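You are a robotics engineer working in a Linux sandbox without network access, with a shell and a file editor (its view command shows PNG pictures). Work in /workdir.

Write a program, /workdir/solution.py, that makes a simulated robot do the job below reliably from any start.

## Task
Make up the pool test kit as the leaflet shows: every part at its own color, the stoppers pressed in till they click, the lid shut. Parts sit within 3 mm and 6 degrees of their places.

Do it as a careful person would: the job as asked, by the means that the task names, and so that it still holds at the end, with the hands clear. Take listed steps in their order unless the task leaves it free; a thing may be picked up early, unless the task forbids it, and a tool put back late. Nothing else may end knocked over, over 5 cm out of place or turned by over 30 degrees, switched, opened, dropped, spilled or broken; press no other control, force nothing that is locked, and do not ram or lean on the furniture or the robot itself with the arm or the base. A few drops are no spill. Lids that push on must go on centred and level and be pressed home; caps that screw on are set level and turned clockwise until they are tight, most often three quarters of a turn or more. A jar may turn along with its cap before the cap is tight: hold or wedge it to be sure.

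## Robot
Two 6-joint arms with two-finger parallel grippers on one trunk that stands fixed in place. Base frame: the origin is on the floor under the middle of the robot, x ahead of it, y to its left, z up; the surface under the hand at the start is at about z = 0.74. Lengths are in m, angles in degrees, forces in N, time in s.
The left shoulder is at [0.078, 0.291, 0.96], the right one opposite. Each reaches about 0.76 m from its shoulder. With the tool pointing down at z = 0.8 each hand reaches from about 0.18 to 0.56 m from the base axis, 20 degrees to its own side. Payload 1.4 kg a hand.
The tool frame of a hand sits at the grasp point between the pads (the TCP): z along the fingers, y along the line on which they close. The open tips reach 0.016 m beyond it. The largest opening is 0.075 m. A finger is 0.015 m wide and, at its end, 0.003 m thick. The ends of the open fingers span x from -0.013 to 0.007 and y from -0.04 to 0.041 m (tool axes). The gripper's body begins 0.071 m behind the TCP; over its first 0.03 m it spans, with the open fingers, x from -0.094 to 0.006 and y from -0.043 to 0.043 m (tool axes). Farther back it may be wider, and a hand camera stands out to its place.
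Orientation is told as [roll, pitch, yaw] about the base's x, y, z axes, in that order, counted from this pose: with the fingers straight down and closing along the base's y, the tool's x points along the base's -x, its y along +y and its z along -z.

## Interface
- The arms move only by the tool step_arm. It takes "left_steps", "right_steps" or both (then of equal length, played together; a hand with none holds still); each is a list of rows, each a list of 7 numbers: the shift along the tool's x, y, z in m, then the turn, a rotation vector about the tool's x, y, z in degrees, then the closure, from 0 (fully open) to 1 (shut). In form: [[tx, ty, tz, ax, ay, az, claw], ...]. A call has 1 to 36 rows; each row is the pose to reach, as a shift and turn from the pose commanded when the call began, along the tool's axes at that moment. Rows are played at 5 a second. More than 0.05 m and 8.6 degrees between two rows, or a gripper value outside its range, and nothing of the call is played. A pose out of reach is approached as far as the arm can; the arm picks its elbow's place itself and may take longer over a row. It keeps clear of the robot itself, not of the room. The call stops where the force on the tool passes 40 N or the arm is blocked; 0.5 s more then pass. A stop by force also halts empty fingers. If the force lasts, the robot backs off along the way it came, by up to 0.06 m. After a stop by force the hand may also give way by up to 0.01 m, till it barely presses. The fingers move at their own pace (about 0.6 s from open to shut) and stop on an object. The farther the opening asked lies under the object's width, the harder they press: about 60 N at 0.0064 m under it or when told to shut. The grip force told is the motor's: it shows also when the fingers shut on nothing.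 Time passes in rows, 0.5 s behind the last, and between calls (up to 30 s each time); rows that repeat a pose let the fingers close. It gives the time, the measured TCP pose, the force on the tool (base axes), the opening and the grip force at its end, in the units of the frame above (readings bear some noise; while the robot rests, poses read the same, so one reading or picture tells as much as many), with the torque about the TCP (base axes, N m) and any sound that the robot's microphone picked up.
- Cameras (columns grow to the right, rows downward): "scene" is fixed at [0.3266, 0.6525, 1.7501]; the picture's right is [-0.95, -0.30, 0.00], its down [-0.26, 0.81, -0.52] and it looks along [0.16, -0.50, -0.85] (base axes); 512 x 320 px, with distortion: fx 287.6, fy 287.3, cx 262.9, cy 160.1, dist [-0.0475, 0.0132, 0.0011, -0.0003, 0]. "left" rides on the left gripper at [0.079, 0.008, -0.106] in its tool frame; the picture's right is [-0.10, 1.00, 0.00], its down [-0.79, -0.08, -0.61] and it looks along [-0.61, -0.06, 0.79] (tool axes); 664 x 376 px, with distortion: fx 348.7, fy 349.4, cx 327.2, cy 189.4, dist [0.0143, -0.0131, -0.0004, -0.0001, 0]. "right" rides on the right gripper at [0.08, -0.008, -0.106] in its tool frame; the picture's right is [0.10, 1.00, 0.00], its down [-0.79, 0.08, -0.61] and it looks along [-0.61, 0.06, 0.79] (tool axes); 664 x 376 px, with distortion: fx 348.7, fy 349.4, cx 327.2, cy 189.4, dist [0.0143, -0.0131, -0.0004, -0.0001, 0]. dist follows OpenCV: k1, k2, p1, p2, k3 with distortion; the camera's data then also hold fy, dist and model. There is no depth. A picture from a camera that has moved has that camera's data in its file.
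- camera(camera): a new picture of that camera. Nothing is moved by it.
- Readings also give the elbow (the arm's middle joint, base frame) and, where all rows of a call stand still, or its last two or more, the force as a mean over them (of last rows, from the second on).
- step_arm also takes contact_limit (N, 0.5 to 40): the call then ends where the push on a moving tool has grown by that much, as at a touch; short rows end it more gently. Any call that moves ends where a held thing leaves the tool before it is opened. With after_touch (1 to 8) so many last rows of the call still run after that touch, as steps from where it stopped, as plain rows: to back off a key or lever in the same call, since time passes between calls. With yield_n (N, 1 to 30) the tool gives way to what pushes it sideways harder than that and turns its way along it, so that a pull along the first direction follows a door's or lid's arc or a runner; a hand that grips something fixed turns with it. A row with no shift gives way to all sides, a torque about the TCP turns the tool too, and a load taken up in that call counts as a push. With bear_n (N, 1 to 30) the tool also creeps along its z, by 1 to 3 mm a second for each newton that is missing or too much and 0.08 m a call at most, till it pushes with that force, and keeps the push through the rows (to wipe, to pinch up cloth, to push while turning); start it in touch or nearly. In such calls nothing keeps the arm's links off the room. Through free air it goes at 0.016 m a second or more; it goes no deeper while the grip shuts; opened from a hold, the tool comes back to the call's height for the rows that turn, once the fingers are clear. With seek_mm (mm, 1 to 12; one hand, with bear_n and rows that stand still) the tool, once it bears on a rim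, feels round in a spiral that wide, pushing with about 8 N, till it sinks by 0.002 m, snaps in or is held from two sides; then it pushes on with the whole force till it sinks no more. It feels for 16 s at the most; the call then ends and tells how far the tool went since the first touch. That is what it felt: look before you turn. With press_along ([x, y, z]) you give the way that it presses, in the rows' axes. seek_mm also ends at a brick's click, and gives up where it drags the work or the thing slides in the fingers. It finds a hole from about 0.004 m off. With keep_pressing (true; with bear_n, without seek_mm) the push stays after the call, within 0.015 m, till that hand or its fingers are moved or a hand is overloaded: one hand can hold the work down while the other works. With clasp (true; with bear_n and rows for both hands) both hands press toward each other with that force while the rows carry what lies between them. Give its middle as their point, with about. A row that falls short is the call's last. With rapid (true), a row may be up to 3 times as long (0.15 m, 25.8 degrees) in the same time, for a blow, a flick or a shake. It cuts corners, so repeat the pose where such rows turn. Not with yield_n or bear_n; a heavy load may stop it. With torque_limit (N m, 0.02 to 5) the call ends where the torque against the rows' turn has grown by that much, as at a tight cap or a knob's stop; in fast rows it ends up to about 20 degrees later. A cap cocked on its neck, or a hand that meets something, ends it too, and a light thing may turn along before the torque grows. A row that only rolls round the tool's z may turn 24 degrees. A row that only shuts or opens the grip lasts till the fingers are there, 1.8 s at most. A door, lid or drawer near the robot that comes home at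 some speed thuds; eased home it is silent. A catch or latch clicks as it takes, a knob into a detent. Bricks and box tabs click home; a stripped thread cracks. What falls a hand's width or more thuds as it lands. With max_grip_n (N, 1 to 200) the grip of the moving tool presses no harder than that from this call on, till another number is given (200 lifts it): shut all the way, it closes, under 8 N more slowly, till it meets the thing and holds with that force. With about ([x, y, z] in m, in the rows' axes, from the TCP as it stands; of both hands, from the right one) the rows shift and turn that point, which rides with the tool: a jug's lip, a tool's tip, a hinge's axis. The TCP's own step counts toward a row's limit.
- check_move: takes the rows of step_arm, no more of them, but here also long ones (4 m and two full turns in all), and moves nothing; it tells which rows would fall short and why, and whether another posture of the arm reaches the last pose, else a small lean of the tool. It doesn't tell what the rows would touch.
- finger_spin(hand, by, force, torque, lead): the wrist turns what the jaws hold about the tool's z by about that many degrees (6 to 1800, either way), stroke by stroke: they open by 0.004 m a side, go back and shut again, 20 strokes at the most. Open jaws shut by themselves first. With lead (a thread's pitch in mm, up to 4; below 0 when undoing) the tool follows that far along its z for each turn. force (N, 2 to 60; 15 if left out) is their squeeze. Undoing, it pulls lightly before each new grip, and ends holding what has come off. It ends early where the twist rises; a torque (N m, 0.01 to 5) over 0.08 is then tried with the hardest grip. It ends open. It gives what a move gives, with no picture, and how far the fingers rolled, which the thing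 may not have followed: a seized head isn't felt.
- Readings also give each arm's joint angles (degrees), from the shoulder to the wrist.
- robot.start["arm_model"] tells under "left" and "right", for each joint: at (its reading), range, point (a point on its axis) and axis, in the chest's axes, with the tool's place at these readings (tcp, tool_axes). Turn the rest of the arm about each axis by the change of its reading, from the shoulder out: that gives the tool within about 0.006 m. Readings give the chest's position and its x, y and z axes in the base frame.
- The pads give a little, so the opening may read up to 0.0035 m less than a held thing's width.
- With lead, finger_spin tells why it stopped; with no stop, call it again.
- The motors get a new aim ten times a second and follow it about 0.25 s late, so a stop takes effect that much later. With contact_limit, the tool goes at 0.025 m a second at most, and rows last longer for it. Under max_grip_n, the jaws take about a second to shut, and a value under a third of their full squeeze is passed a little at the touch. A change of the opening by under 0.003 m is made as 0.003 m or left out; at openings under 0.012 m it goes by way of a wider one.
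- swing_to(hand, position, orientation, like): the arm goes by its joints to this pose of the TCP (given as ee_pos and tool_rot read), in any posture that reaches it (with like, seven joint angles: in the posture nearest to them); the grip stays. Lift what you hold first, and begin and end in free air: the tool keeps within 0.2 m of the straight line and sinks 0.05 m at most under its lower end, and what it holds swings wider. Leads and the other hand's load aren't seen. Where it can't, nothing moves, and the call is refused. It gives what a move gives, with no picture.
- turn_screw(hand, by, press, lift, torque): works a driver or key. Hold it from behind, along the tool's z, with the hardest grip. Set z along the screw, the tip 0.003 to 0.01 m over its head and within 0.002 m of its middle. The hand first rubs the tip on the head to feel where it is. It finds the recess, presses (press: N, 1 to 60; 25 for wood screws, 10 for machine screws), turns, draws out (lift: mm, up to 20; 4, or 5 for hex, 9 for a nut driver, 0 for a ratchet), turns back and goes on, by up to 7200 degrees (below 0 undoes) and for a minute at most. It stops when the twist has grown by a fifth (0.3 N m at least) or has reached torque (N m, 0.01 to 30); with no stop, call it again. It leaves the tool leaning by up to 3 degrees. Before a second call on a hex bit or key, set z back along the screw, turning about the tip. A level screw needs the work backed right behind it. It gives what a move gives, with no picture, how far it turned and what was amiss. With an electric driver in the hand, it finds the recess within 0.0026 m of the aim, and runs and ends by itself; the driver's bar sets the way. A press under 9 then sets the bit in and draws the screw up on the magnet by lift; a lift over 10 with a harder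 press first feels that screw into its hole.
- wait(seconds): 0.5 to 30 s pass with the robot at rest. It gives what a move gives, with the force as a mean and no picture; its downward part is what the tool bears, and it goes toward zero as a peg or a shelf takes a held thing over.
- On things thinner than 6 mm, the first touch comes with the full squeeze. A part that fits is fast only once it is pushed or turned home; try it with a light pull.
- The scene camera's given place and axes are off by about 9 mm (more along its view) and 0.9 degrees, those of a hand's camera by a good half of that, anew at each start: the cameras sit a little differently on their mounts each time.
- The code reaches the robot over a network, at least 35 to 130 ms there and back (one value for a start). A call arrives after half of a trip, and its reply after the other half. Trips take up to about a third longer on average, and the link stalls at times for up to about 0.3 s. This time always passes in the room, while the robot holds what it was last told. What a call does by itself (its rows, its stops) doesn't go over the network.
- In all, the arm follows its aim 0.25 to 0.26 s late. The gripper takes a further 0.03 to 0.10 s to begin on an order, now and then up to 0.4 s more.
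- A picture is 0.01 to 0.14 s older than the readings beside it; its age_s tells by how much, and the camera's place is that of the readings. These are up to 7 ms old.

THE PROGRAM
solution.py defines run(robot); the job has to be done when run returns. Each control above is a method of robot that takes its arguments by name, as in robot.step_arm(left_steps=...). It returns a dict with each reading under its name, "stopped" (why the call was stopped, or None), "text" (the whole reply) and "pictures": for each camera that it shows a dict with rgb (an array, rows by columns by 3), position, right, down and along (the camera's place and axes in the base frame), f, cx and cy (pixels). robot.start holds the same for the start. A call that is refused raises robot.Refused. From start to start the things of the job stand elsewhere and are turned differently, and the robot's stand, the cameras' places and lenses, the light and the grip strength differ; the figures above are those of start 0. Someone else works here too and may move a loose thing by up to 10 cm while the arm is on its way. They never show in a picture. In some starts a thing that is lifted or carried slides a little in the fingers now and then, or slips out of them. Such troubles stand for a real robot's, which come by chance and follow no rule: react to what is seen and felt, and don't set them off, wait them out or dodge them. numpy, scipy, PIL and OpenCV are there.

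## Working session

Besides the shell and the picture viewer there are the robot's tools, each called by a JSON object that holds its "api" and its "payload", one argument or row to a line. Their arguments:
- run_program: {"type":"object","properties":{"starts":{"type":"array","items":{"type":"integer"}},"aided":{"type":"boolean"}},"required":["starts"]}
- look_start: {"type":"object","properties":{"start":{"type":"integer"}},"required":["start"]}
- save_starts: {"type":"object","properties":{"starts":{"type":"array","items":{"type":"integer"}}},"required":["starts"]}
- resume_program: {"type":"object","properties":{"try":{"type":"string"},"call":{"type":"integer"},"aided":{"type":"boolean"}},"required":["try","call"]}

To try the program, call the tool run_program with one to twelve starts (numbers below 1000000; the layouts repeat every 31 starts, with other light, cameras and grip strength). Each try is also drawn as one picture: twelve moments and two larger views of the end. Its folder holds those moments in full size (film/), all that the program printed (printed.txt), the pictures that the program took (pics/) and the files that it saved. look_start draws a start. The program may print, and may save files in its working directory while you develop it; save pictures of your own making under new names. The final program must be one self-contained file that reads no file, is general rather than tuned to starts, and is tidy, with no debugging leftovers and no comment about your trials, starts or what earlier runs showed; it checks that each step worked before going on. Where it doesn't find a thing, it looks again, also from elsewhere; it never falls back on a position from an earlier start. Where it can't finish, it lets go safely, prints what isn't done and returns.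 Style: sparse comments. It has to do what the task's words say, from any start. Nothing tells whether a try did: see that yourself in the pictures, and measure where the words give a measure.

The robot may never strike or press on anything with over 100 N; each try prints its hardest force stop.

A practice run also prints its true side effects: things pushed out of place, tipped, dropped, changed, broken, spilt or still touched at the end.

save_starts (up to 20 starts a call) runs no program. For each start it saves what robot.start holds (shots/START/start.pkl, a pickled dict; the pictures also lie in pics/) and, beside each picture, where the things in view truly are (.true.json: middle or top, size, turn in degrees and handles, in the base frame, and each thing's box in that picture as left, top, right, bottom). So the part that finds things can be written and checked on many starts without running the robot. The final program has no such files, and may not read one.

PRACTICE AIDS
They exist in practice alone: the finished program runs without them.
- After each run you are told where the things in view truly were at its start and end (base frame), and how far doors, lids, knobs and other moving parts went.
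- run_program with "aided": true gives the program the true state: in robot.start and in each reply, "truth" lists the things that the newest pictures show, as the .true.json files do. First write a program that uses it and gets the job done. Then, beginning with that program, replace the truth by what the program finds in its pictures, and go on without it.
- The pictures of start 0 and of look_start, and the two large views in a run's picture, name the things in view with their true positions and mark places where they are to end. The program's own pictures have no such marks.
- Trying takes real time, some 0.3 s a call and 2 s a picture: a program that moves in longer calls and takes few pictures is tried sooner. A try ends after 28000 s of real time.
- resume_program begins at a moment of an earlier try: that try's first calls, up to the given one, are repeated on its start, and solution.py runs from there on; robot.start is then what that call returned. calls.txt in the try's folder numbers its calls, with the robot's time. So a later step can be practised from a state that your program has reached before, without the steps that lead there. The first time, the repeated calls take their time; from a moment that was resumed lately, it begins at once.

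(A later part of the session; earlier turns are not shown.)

```bash
cd /workdir && cat src/k_job.py src/l_run.py; cat dev/none.py
```

```text
# ---------------------------------------------------------------- the job

# Where to dab a part down, in mm along and across the fingers' plane, until it finds its way in.
DABS = [(0, 0), (0, 0), (-1.7, 0), (1.7, 0), (0, 1.5), (0, -1.5), (-2.5, 1.7), (2.5, -1.7), (2.5, 1.7), (-2.5, -1.7), (-4, 0), (4, 0)]
MOST_FAILURES = 5


def centred(part, grip, held):
    """The part's pose in the tool once the fingers have shut on it."""
    return step(six_of(unspun(part, held, inv(grip.tool)) @ grip.tool) * [1, 0, 1, 0, 1, 0]) @ inv(grip.tool)


def shifted(tool, shifts):
    return [shift(*offset) @ tool for offset in shifts]


def clicked(arm):
    return 'snap' in arm.sounds or 'click' in arm.sounds


class Job(Gauge):
    def __init__(self, robot):
        super().__init__(robot)
        self.grips = {part: grips_for(part, part.holds) for part in self.parts.values()}
        self.part, self.width, self.lid_holder, self.lid_way = None, None, None, []

    def find_case_again(self):
        arm = self.carrier or self.arms[0]
        self.back_off(arm)
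        self.park(self.other(arm))
        joints, _ = self.views(arm, apply(self.case, PLATE * UP), 0.3, 0.45)
        for goal in [arm.joints, *joints[:6]]:
            self.move(arm, goal)
            fit = find_case(self.look(arm))
            if fit:
                self.set_case(fit.pose)
                return
        raise Stuck('the case was not found again')

    def back_off(self, arm):
        """Leaves by the way that the hand came."""
        way, arm.way_out = [tool for tool in arm.way_out if tool[2, 3] > arm.tool()[2, 3] + 0.004], []
        if way:
            arm.glide(way)

    def still_held(self):
        return self.carrier.gap > 0.0015 and -0.0055 < self.carrier.gap - self.width < 0.004

    def check_held(self):
        if not self.still_held():
            raise Trouble('the part is not in the fingers')

    # ---- taking

    def fetch(self, part):
        if lean_of(part.pose) > 0.5:
            self.grips[part] = grips_for(part, part.holds, fallen=True)
        grips = self.grips[part]
        options = self.pick_reaches(part, grips)
        choice, _, _ = self.first_hop(part, grips, costs_of(options))
        arm, grip, reach = self.arms[choice // len(grips)], grips[choice % len(grips)], options[choice]
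        debug(part.name, arm.name, 'tilt', np.degrees(np.arccos(-grip.tool[2, 2])), grip.width, 'lid', reach.lid_lowered, 'open', reach.opening)
        if reach.lid_lowered:
            self.park(arm)
            self.lower_lid(self.other(arm), LID_ANGLES[:LOWERED_STEPS])
        else:
            self.park(self.other(arm))
        arm.claw = 1 - reach.opening / WIDEST
        self.move(arm, arm.joints_for(shift(*reach.empty[-1]) @ reach.tool))
        tool = self.reach_for(arm, part, reach)
        self.held = centred(part, grip, inv(arm.tool()) @ tool @ inv(grip.tool))
        self.gripped = self.held, spread_at(FRESH, self.held)
        arm.set_gap(0, max_grip_n=part.squeeze)
        debug(' gap', arm.gap * 1e3, arm.grip, arm.force)
        self.carrier, self.width = arm, grip.width
        if not self.still_held():
            self.carrier = None
            arm.shunned.append(tool)
            arm.set_gap(reach.opening)
            raise Trouble('the fingers missed it')
        self.rack.members.pop(part, None)
        body, part.sunk = part.spheres(), False
        arm.load, arm.weight = np.c_[apply(self.held, body[:, :3]), body[:, 3]], part.weight
        arm.way_out = shifted(tool, reach.laden)
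        self.back_off(arm)

    def tool_for(self, part, seen, reach):
        """The planned grip on the part as it is seen, unless that calls for a new plan."""
        change = six_of(inv(part.pose) @ seen)
        if np.linalg.norm(change[:3]) > 0.014 or np.linalg.norm(change[3:]) > rad(12):
            self.note(part, seen)
            raise Trouble('it was not as it had been seen')
        return seen @ inv(part.pose) @ reach.tool

    def reach_for(self, arm, part, reach):
        """Brings the open fingers round the part by sight; gives the tool's pose for the grip."""
        screens = self.things(part, part.host) + wall_solids(self.case) + self.screens() + self.socket(part) * part.sunk
        sure, part.sought = part.sought or part.sunk, False
        seen, fit = self.sight(arm.look(), part, part.pose, screens)
        if fit.share + part.faint < 0.45 or fit.hits < 10:
            if not sure:
                part.lost = True
                raise Trouble('it was not where it had been')
            seen = part.pose
        tool = self.tool_for(part, seen, reach)
        part.lost, arm.way_out = True, shifted(tool, reach.empty)
        arm.glide(arm.way_out[-2::-1])
        arm.settle(tool, 0.002)
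        seen, fit = self.sight_any_way_up(arm.look(), part, seen, screens)
        if fit.share < 0.15 and fit.tried > 12 and not sure:
            raise Trouble('it was not between the fingers')
        if fit.share > 0.55 and fit.hits > 12:
            tool = self.tool_for(part, seen, reach)
            arm.settle(tool, 0.0025)
        if lean_of(seen) > 1 and part.half[1] < 0.008:
            arm.glide([shift(z=-0.004) @ tool], touching=True)
        return tool

    # ---- placing

    def let_go(self, part, reach):
        arm = self.carrier
        arm.ease()
        part.pose, part.lost = arm.tool() @ self.held, False
        self.carrier, arm.load, arm.weight = None, np.zeros((0, 4)), 0.0
        arm.way_out = shifted(arm.tool(), reach.empty)
        arm.set_gap(reach.opening)
        self.back_off(arm)

    def approach(self, arm, reach):
        self.park(self.other(arm))
        way = shifted(reach.tool, reach.laden)
        self.move(arm, arm.joints_for(way[-1]))
        arm.way_out = way

    def deliver(self, part, watched):
        arm = self.carrier
        picture = arm.look()
        self.check_held()
        watched |= self.measure_held(picture, part)
        if self.lid_holder:
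            tool = arm.tool()
            self.move(arm, tucked(arm, rad(25) * arm.side, 0.34, max(tool[2, 3], 0.92), lean_of(tool * -1)))
            self.raise_lid()
        grips = [Grip(inv(self.held), self.width), *self.grips[part]]
        entry = np.full(len(self.arms) * len(grips), np.inf)
        entry[self.arms.index(arm) * len(grips)] = 0
        _, reach, at_seat = self.first_hop(part, grips, entry)
        self.approach(arm, reach)
        if at_seat:
            self.insert(arm, part, reach, watched)
        else:
            self.set_down(arm, part, reach)

    def set_down(self, arm, part, reach):
        goal = reach.tool @ self.held
        arm.glide(arm.way_out[-2:0:-1] + [shift(z=0.012) @ reach.tool])
        self.measure_held(arm.look(), part)
        self.check_held()
        arm.glide([shift(z=z) @ goal @ inv(self.held) for z in (0.004, -0.007)], 0.005, touching=True)
        debug(' set', arm.miss(goal @ inv(self.held)) * 1e3)
        self.let_go(part, reach)
        part.pose = shift(*(part.pose - goal)[:2, 3]) @ goal

    def aim_at(self, arm, part, goal):
        """The tool's pose, by sight, that brings the held part to `goal`, a pose in its seat."""
        picture = arm.look()
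        self.check_held()
        self.measure_held(picture, part)
        if not self.sight_case(picture, part.solids(picture.tool @ self.held) + self.things(part)):
            self.find_case_again()
            raise Trouble('the case was not where it had been')
        if self.watcher:
            self.measure_from_side(part)
            self.measure_held(picture, part)
        tool = self.sight_seat(picture, part, picture.tool @ self.held) @ goal @ inv(self.held)
        debug(' rel', six_of(inv(tool @ self.held) @ picture.tool @ self.held) * 1e3)
        return tool

    def dab(self, arm, tool, rim):
        """Sets the part down lightly at and round its mouth; gives the tool's pose with which it went in, or None."""
        across = unit(tool[:3, 1] * [1, 1, 0])
        lag = np.zeros(3)
        for a, b in DABS:
            offset = (a * np.cross(UP, across) + b * across) * MM
            aim = shift(*offset + lag) @ tool
            arm.play(arm.joints_for(np.array([shift(z=rim + z * MM) @ aim for z in (5, 5, 2, -2, -6, -10, -10)])), True)
            landed = -arm.miss(tool, self.held[:3, 3])
            debug(' dab', (a, b), (landed - rim * UP) * 1e3, arm.force)
            self.check_held()
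            if landed[2] < rim - min(0.005, 0.55 * rim):
                return aim
            lag += 0.25 * (offset - landed) * [1, 1, 0]
        return None

    def press_till_click(self, arm, tool):
        """Pushes ever harder, but not on a stopper that rides on its rim, nor on one that gives way."""
        start = arm.tool()
        for depth in np.arange(0.02, 0.12, 0.008):
            riding = arm.force[2] > 11 and arm.miss(tool)[2] < -0.003
            if clicked(arm) or arm.force[2] > 28 or riding or np.linalg.norm(arm.miss(start)) > 0.008:
                break
            arm.send(in_steps([arm.aim, forward(arm.side, arm.joints_for(shift(z=-depth) @ tool))[0]], 0.008))
            debug(' press', depth, arm.miss(tool) * 1e3, arm.force, arm.sounds)

    def insert(self, arm, part, reach, watched):
        goal, rim = inv(self.seat_of(part)) @ reach.tool @ self.held, part.depth - reach.drop
        arm.glide([tool for tool in arm.way_out[-2::-1] if tool[2, 3] > reach.tool[2, 3] + rim + 0.02]
                  + [shift(z=rim + 0.02) @ reach.tool])
        arm.sounds = ''
        for attempt in range(2):
            if (watched or attempt) and not self.watcher:
                self.post_watcher(arm, part, shifted(reach.tool, [(0, 0, 0), reach.laden[-1], reach.empty[-1]]))
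            arm.glide([shift(z=rim + 0.006) @ self.aim_at(arm, part, goal)], 0.007)
            tool = self.dab(arm, self.aim_at(arm, part, goal), rim)
            if tool is not None:
                arm.glide([shift(z=-0.007 * (not reach.drop)) @ tool], 0.006, touching=True)
                debug(' down', arm.miss(tool) * 1e3, arm.force)
                if part.clicks:
                    self.watcher = None
                    self.park(self.other(arm))
                    self.press_till_click(arm, tool)
                if clicked(arm) or arm.miss(tool)[2] > (-0.002 if part.clicks else -0.007):
                    break
            arm.ease()
            arm.glide([shift(z=reach.tool[2, 3] + rim + 0.02 - arm.tool()[2, 3]) @ arm.tool()])
        else:
            arm.shunned.append(reach.tool)
            raise Trouble('it did not go in')
        self.check_held()
        self.let_go(part, reach)
        part.pose, part.sunk = self.seat_of(part), True
        self.check_seated(arm, part)

    def check_seated(self, arm, part):
        for pressed in (False, True):
            offset = np.eye(4) if part.clicks and clicked(arm) else self.seating(arm, part)
            if offset is None:
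                self.watcher = None
                self.find_case_again()
                offset = self.inspect(part)
            if offset is None:
                part.lost = True
                raise Trouble('it is not seen in its place')
            if lean_of(offset) > part.most_lean or offset[2, 3] > 0.8 * part.depth + 0.002:
                part.pose = self.seat_of(part) @ offset
                raise Trouble('it sits askew')
            if pressed or (clicked(arm) if part.clicks else offset[2, 3] < 0.004):
                break
            arm = self.press_home(part, offset[2, 3])
        if part.clicks and not clicked(arm):
            part.pose = self.seat_of(part) @ offset
            raise Trouble('it did not click')
        part.placed = True

    def press_home(self, part, height):
        """Presses with the shut fingertips on the top of a part that stands this much too high."""
        grips = grips_for(part, [(yaw, (0, 0, part.height + FINGER_TIP - PAD[2]), 0.0, 0) for yaw in ((0,) if part.round else (0, 90, 180, 270))])
        options = [(grip.cost + reach.cost, arm, reach) for arm in self.arms for grip, reach in zip(grips, reaches(
            arm, part, part.pose, grips, self.surroundings(arm, part), self.socket(part), part.depth, False))]
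        cost, arm, reach = min(options, key=lambda option: option[0])
        if not np.isfinite(cost):
            raise Trouble('it cannot be pressed home')
        self.watcher = None
        self.park(self.other(arm))
        arm.claw = 1.0
        self.move(arm, arm.joints_for(shift(*reach.empty[-1]) @ reach.tool))
        tool = inv(self.case) @ reach.tool
        self.sight_case(arm.look(), self.things())
        tool = arm.case_seen[0] @ tool
        over = shift(z=height + 0.008) @ tool
        arm.way_out, arm.sounds = shifted(over, reach.empty), ''
        arm.glide([arm.way_out[-2], over])
        arm.settle(over, 0.0015)
        arm.glide([shift(z=-0.015) @ tool], 0.006, touching=True)
        if part.clicks:
            self.press_till_click(arm, shift(z=0.002) @ tool)
        arm.ease()
        self.back_off(arm)
        return arm

    def recover(self):
        """Brings the hands clear after a step has failed, and notes what has become of the part."""
        arm, part = self.carrier, self.part
        if arm:
            arm.read(arm.robot.wait(seconds=1))
            if not self.still_held():
                part.pose = standing(*apply(arm.tool() @ self.held, part.height / 2 * UP)[:2])
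                self.carrier, arm.load, arm.weight = None, np.zeros((0, 4)), 0.0
        for arm in self.arms:
            self.back_off(arm)
        if self.lid_holder and not self.carrier:
            self.park(self.other(self.lid_holder))
            self.raise_lid()

    def install(self, part):
        for arm in self.arms:
            arm.shunned = []
        self.part, failures, with_this_grip = part, 0, 0
        for _ in range(24):
            self.watcher = None
            try:
                if with_this_grip == 2:
                    with_this_grip = 0
                    self.put_down(part)
                    part.lost = True
                elif self.carrier:
                    self.deliver(part, part.snug or failures > 1)
                elif part.lost:
                    self.find_again(part)
                else:
                    self.fetch(part)
            except Trouble as trouble:
                print(f'{part.name}: {trouble}.')
                failures += 1
                with contextlib.suppress(Trouble):
                    self.recover()
                with_this_grip += 1
            with_this_grip *= bool(self.carrier)
            if self.lid == 0:
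                raise Stuck('the lid fell shut')
            if part.placed or failures > MOST_FAILURES:
                break
        if not part.placed:
            raise Stuck(f'the {part.name} could not be put in its place')

    def keep_upright(self, part):
        """Sets a part in anew if later work has made it lean."""
        offset = self.inspect(part)
        if offset is not None and lean_of(offset) > part.most_lean:
            print(f'{part.name}: it has come to lean.')
            part.pose, part.placed = self.seat_of(part) @ offset, False
            self.install(part)

    def put_down(self, part):
        """Stands or lays the held part on a free spot, or else lowers it onto one as it is."""
        arm, grips = self.carrier, [Grip(inv(self.held), self.width)]
        for lying in (False, True)[not part.stands:]:
            for frame in [frame for stance in part.stances(30)[lying] for frame in self.free_places(part, stance, 9)]:
                reach, = self.table_reaches(arm, part, frame, grips, self.surroundings(arm, part))
                if np.isfinite(reach.cost):
                    with contextlib.suppress(Trouble):
                        self.approach(arm, reach)
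                        return self.set_down(arm, part, reach)
        body = arm.spheres()
        for frame in self.free_places(part, pose((arm.tool() @ self.held)[:3, :3], 0.02 * UP), 9):
            tool = shift(z=0.15) @ frame @ inv(self.held)
            low = shift(z=TABLE + 0.002 - (apply(tool, body[:, :3])[:, 2] - body[:, 3]).min()) @ tool
            if np.isfinite(strain(arm.joints_for(np.array([tool, low])))).all():
                self.move(arm, arm.joints_for(tool))
                arm.glide([low], 0.01)
                return self.let_go(part, Reach(opening=self.width + 0.02, empty=[0.08 * UP]))

    def withdraw(self):
        """Lets go of whatever the hands still hold and takes them clear."""
        steps = [lambda: self.carrier and self.put_down(self.part), lambda: self.lid_holder and self.raise_lid()]
        for action in steps + [functools.partial(call, arm) for call in (self.back_off, self.park) for arm in self.arms]:
            with contextlib.suppress(Trouble):
                action()

    # ---- the lid

    def lower_lid(self, arm, angles):
        """Pinches the tab and leads the lid through these angles, as far as the arm can."""
        path, _ = self.way_for_lid(arm, angles)
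        arm.claw = 0.0
        way = [path[0] @ shift(z=-back) for back in (0, 0.03, 0.07)]
        self.move(arm, arm.joints_for(way[-1]))
        arm.way_out = way
        arm.glide(way[-2::-1])
        arm.settle(path[0], 0.002)
        arm.set_gap(0, max_grip_n=15)
        debug(' tab', arm.gap, len(path))
        if abs(arm.gap - TAB_WIDTH) > 0.006:
            arm.set_gap(WIDEST)
            self.back_off(arm)
            self.find_case_again()
            raise Trouble('the fingers missed the tab')
        self.lid_holder, self.lid_way, self.lid, arm.way_out = arm, path, angles[len(path) - 1], []
        arm.glide(path[1:-2] + in_steps(path[-3:], 0.0015), 0.012, touching=True)
        debug(' led', arm.gap, arm.miss(path[-1]) * 1e3, arm.force, extras(arm.reply))

    def release_lid(self, angle, way_out):
        arm, self.lid_holder, self.lid = self.lid_holder, None, angle
        arm.ease()
        arm.set_gap(0.066)
        debug(' released', arm.sounds)
        with contextlib.suppress(Trouble):
            arm.glide([shift(*way_out) @ arm.tool()], 0.01)
        self.park(arm)

    def raise_lid(self):
        arm = self.lid_holder
        nearest = np.argmin([np.linalg.norm(arm.miss(tool)) for tool in self.lid_way])
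        arm.glide(self.lid_way[nearest::-1], 0.012, touching=True)
        debug(' raised', arm.gap, arm.miss(self.lid_way[0]) * 1e3, arm.force, extras(arm.reply))
        slipped = abs(arm.gap - TAB_WIDTH) > 0.006
        self.release_lid(LID_OPEN, -0.03 * arm.tool()[:3, 2])
        if slipped and not self.tab_shows(LID_OPEN):
            self.lid = 0.0

    def shut_lid(self):
        for _ in range(4):
            ways = [(*self.way_for_lid(arm, LID_ANGLES), arm) for arm in self.arms]
            _, _, arm = min(ways, key=lambda way: way[1] - len(way[0]))
            try:
                self.park(self.other(arm))
                arm.sounds = ''
                self.lower_lid(arm, LID_ANGLES)
                self.release_lid(0.0, 0.06 * UP)
            except Trouble as trouble:
                print(f'lid: {trouble}.')
                self.recover()
            if self.lid == 0 and (self.tab_shows(0.0) or not self.tab_shows(LID_OPEN) and self.tab_shows(0.0)):
                return
            self.lid = LID_OPEN
        raise Stuck('the lid is not seen shut')


def run(robot):
    robot = Spy(robot)
    job = Job(robot)
    try:
        job.first_look()
        job.calibrate()
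        job.find_parts()
        job.mark_work_area()
        for part in job.parts.values():
            SPY.mark(job)
            if part.name not in SKIP:
                job.install(part)
        SPY.mark(job)
        job.keep_upright(job.parts['stirrer'])
        job.shut_lid()
        print('The kit is made up and its lid is shut.')
    except (Stuck, Trouble) as problem:
        left = [part.name for part in job.parts.values() if not part.placed]
        print(f'Stopped: {problem}. Not done: {", ".join(left + ["the lid"])}.')
    finally:
        job.withdraw()
        finish(robot, job)


SKIP=()
```

```bash
cd /workdir && cp -r src snap/src_054 && awk 'length>120 && $0 !~ /^ *(debug|draw)\(/ {print FILENAME":"FNR": "length}' src/*.py | tr '\n' ' '; echo; python3 -m pyflakes --version; python3 -m flake8 --version; python3 -m pylint --version; cat dev/util.py | head -120; cat tools/ed.py
```

```text
src/d_parts.py:241: 126 src/d_parts.py:248: 131 src/d_parts.py:251: 125 src/d_parts.py:279: 121 src/d_parts.py:284: 121 src/d_parts.py:431: 123 src/e_space.py:70: 127 src/f_arm.py:106: 122 src/f_arm.py:166: 132 src/f_arm.py:169: 129 src/g_survey.py:32: 122 src/g_survey.py:138: 123 src/h_plan.py:75: 122 src/h_plan.py:97: 127 src/i_job.py:57: 132 src/i_job.py:72: 121 src/i_job.py:82: 128 src/i_job.py:123: 122 src/j_sight.py:4: 121 src/j_sight.py:27: 126 src/j_sight.py:37: 121 src/j_sight.py:47: 122 src/j_sight.py:55: 130 src/j_sight.py:190: 123 src/k_job.py:4: 134 src/k_job.py:258: 146 src/k_job.py:357: 121 
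import pickle, time, sys, types, traceback, os
np.set_printoptions(precision=2, suppress=True, linewidth=190)
SPY=None
def debug(*a):
    t=' '.join(str(np.round(x,3) if isinstance(x,(float,np.floating)) else x) for x in a)
    if SPY: open('debug.txt','a').write(f'[{SPY.n} {time.process_time():.0f}s] {t}\n')
    else: sys.stdout.write(t+'\n')
def print(*a,_p=print,**k):
    _p(*a,**k)
    if SPY: debug('!!',*a)
def extras(r): return {k:v for k,v in r.items() if not k.startswith(('left_','right_','chest')) and 'allow' not in k and k not in('text','pictures','truth','time_s') and v is not None}
def draw(tag,p,fits):
    if SPY is None: return
    im=cv2.resize(np.ascontiguousarray(p.rgb[...,::-1]),None,fx=2,fy=2,interpolation=cv2.INTER_CUBIC)
    for f in fits:
        if f is None: continue
        for u,m in zip(p.project(apply(f.pose,f.edges[:,0])),f.miss): cv2.circle(im,tuple((2*u+.5).round().astype(int)),1,(0,255,0) if abs(m)<.9 else (255,0,255),-1)
    cv2.imwrite(f'd{SPY.n:04d}_{tag}.jpg',im[::-1,::-1],[cv2.IMWRITE_JPEG_QUALITY,80])
class Spy:
    def __init__(s,robot,n=0):
        global SPY; SPY=s
        s.r=robot; s.start=robot.start; s.Refused=robot.Refused; s.log=[]; s.last=robot.start; s.n=n; s.truth={}; s.marks={}; s.moves=[]
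    def __getattr__(s,k):
        def call(**kw):
            s.n+=1; r=getattr(s.r,k)(**kw)
            for t in r.get('truth') or []: s.truth[t['name']]=t
            if k=='camera':
                d=dict(r['pictures'][kw['camera']]); d['rgb']=cv2.imencode('.png',np.asarray(d['rgb']))[1]
                s.log.append(dict(h=kw['camera'],n=s.n,r={a:b for a,b in s.last.items() if a not in('pictures','text')},pic=d,truth=r.get('truth')))
            elif 'left_ee_pos' in r: s.last=r; s.moves.append((s.n,k,kw,{a:b for a,b in r.items() if a not in('pictures','text','truth')}))
            return r
        return call
    def mark(s,j):
        s.marks[s.n]=pickle.dumps(state_of(j))
    def save(s,**kw):
        pickle.dump(dict(log=s.log,start=dict(s.start),truth=s.truth,marks=s.marks,moves=s.moves,**kw),open('log.pkl','wb'))
def plain(o): return {k:v for k,v in vars(o).items() if isinstance(v,(np.ndarray,float,int,bool,type(None)))}
PART_STATE=('pose','placed','lost','sought','sunk')
def state_of(j):
    return dict(job=plain(j),arms=[plain(a) for a in j.arms],parts={p.name:{k:getattr(p,k) for k in PART_STATE} for p in(*j.parts.values(),j.rack)},members=[p.name for p in j.rack.members])
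def restore(j,st):
    vars(j).update(st['job'])
    for a,d in zip(j.arms,st['arms']): vars(a).update(d)
    for p in(*j.parts.values(),j.rack): vars(p).update(st['parts'][p.name])
    j.rack.members={p:v for p,v in j.rack.members.items() if p.name in st['members']}
    w=getattr(j,'work_area',None)
    if w is not None and w.ndim==3:
        w=apply(inv(j.case),np.c_[w[:,0],np.full(len(w),TABLE)])[:,:2];j.work_area=np.array([w.min(0)-.015,w.max(0)+.015])
def resumed(robot,run,n):
    L=pickle.load(open(f'/workdir/runs/{run}/log.pkl','rb'))
    spy=Spy(robot,n);j=Job(types.SimpleNamespace(start=L['start']))
    if n in L.get('marks',{}): restore(j,pickle.loads(L['marks'][n]))
    else:
        for a,e in zip(j.arms,L['errors']): a.base,a.sag,a.zeros,a.lens=e[:4];a.claw=1
        j.case=L['case']
        for e in L['log']:
            a=j.arms[e['h']=='right'];a.read(e['r']);d=dict(e['pic']);d['rgb']=cv2.imdecode(d['rgb'],1);j.pictures.append(Picture(d,a))
        j.balance_colours();j.find_parts()
    if not j.pictures:
        for a in j.arms:
            e=[e for e in L['log'] if e['h']==a.name][1];a.read(e['r']);d=dict(e['pic']);d['rgb']=cv2.imdecode(d['rgb'],1);j.pictures.append(Picture(d,a))
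    for a in j.arms:
        a.robot=spy;a.read(robot.start)
        b=Arm(types.SimpleNamespace(start=L['start']),a.name)
        for m,k,kw,r in L['moves']:
            rows=kw.get(a.name+'_steps')
            if m<=n and rows: b.read(r);b.aim=b.reading() if r['stopped'] else b.aim@step(np.r_[rows[-1][:3],rad(rows[-1][3:6])])
        a.aim=b.aim
    spy.start=L['start'];spy.mark(j)
    return spy,j
def finish(spy,j): spy.mark(j);spy.save(case=j.case,errors=[(a.base,a.sag,a.zeros,a.lens) for a in j.arms])
VERBOSE=False
def true_of(part):
    for t in [t for e in SPY.log[:-3:-1] for t in e['truth'] or []]:
        n=t['name'].replace(' reagent bottle','').replace('large ','').replace(' color slide',' slide').replace('twin comparator ','').replace('sample ','')
        if n==part.name: return f"true {t['centre']} tilt {t.get('tilt')} z {t.get('foot_top_z')}"
    return ''
def edit(path, *pairs):
    path='/workdir/'+path
    s=open(path).read()
    for a,b in pairs:
        if isinstance(a,tuple):
            i=s.index(a[0]); j=s.index(a[1],i) if a[1] else len(s); s=s[:i]+b+s[j:]
        else:
            assert s.count(a)==1,(path,a,s.count(a)); s=s.replace(a,b)
    open(path,'w').write(s)
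python3.13: No module named pyflakes
python3.13: No module named flake8
python3.13: No module named pylint
```

```bash
cd /workdir; cat dev/x16.py
```

```text
RUN,MARK=open('/workdir/dev/which.txt').read().split()[:2]
NAMES=[n.replace('_',' ') for n in open('/workdir/dev/which.txt').read().split()[2:]]
def topple(j,part,rng):
    j.part=part
    for _ in range(4):
        try:
            if part.lost: j.find_again(part)
            j.fetch(part);j.check_held();break
        except Trouble as t: print(t);j.recover();part.lost=True
    arm=j.carrier;spots=[standing(*f[:2,3]) for f in j.free_places(part,np.eye(4),9)]+[standing(*part.pose[:2,3])]*(3*part.stands)
    for _ in range(2000):
        spot=spots[rng.integers(len(spots))];a=rng.uniform(0,6.28)
        lean=rad(50 if 'stopper' in part.name else 30)
        f=spot@shift(z=.004+part.half[0]*np.sin(lean))@pose(turn([lean*np.cos(a),lean*np.sin(a),0]))@standing(0,0,rng.uniform(0,6.28),0)
        tool=f@inv(j.held);q=arm.joints_for(np.array([tool,shift(z=.11)@tool]))
        body=np.array([spot[:3,3]+[d*np.sin(a),-d*np.cos(a),.012] for d in np.linspace(0,part.height+.01,6)])
        if clearance(body[None],.012,j.things(part)+[case_box(j.case)])[0]>.02 and abs(body[:,1]).max()<.45 and body[:,0].min()>.22 and abs(tool[2,1])<.2 and strain(q).max()<1 and room_for(arm,q,.06,j.things(part)+[table_solid(),case_box(j.case)]).min()>.003: break
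    else: raise Stuck('no topple')
    j.move(arm,q[1]);arm.glide([tool]);arm.set_gap(.06)
    j.carrier,arm.load,arm.weight=None,np.zeros((0,4)),0.
    arm.glide([shift(z=.1)@tool]);part.pose,part.lost=spot,True
    arm.look();debug('TOPPLED',part.name,true_of(part))
def run(robot):
    spy,j=resumed(robot,RUN,int(MARK));rng=np.random.default_rng(int(time.time()))
    try:
        for name in NAMES:
            part=j.parts[name.lstrip('+')]
            try:
                if name[0]!='+': topple(j,part,rng)
                j.install(part);debug('INSTALLED',name,true_of(part))
            except (Stuck,Trouble) as e: print('FAILED',name,e);j.withdraw()
    finally: j.withdraw();finish(spy,j)
```

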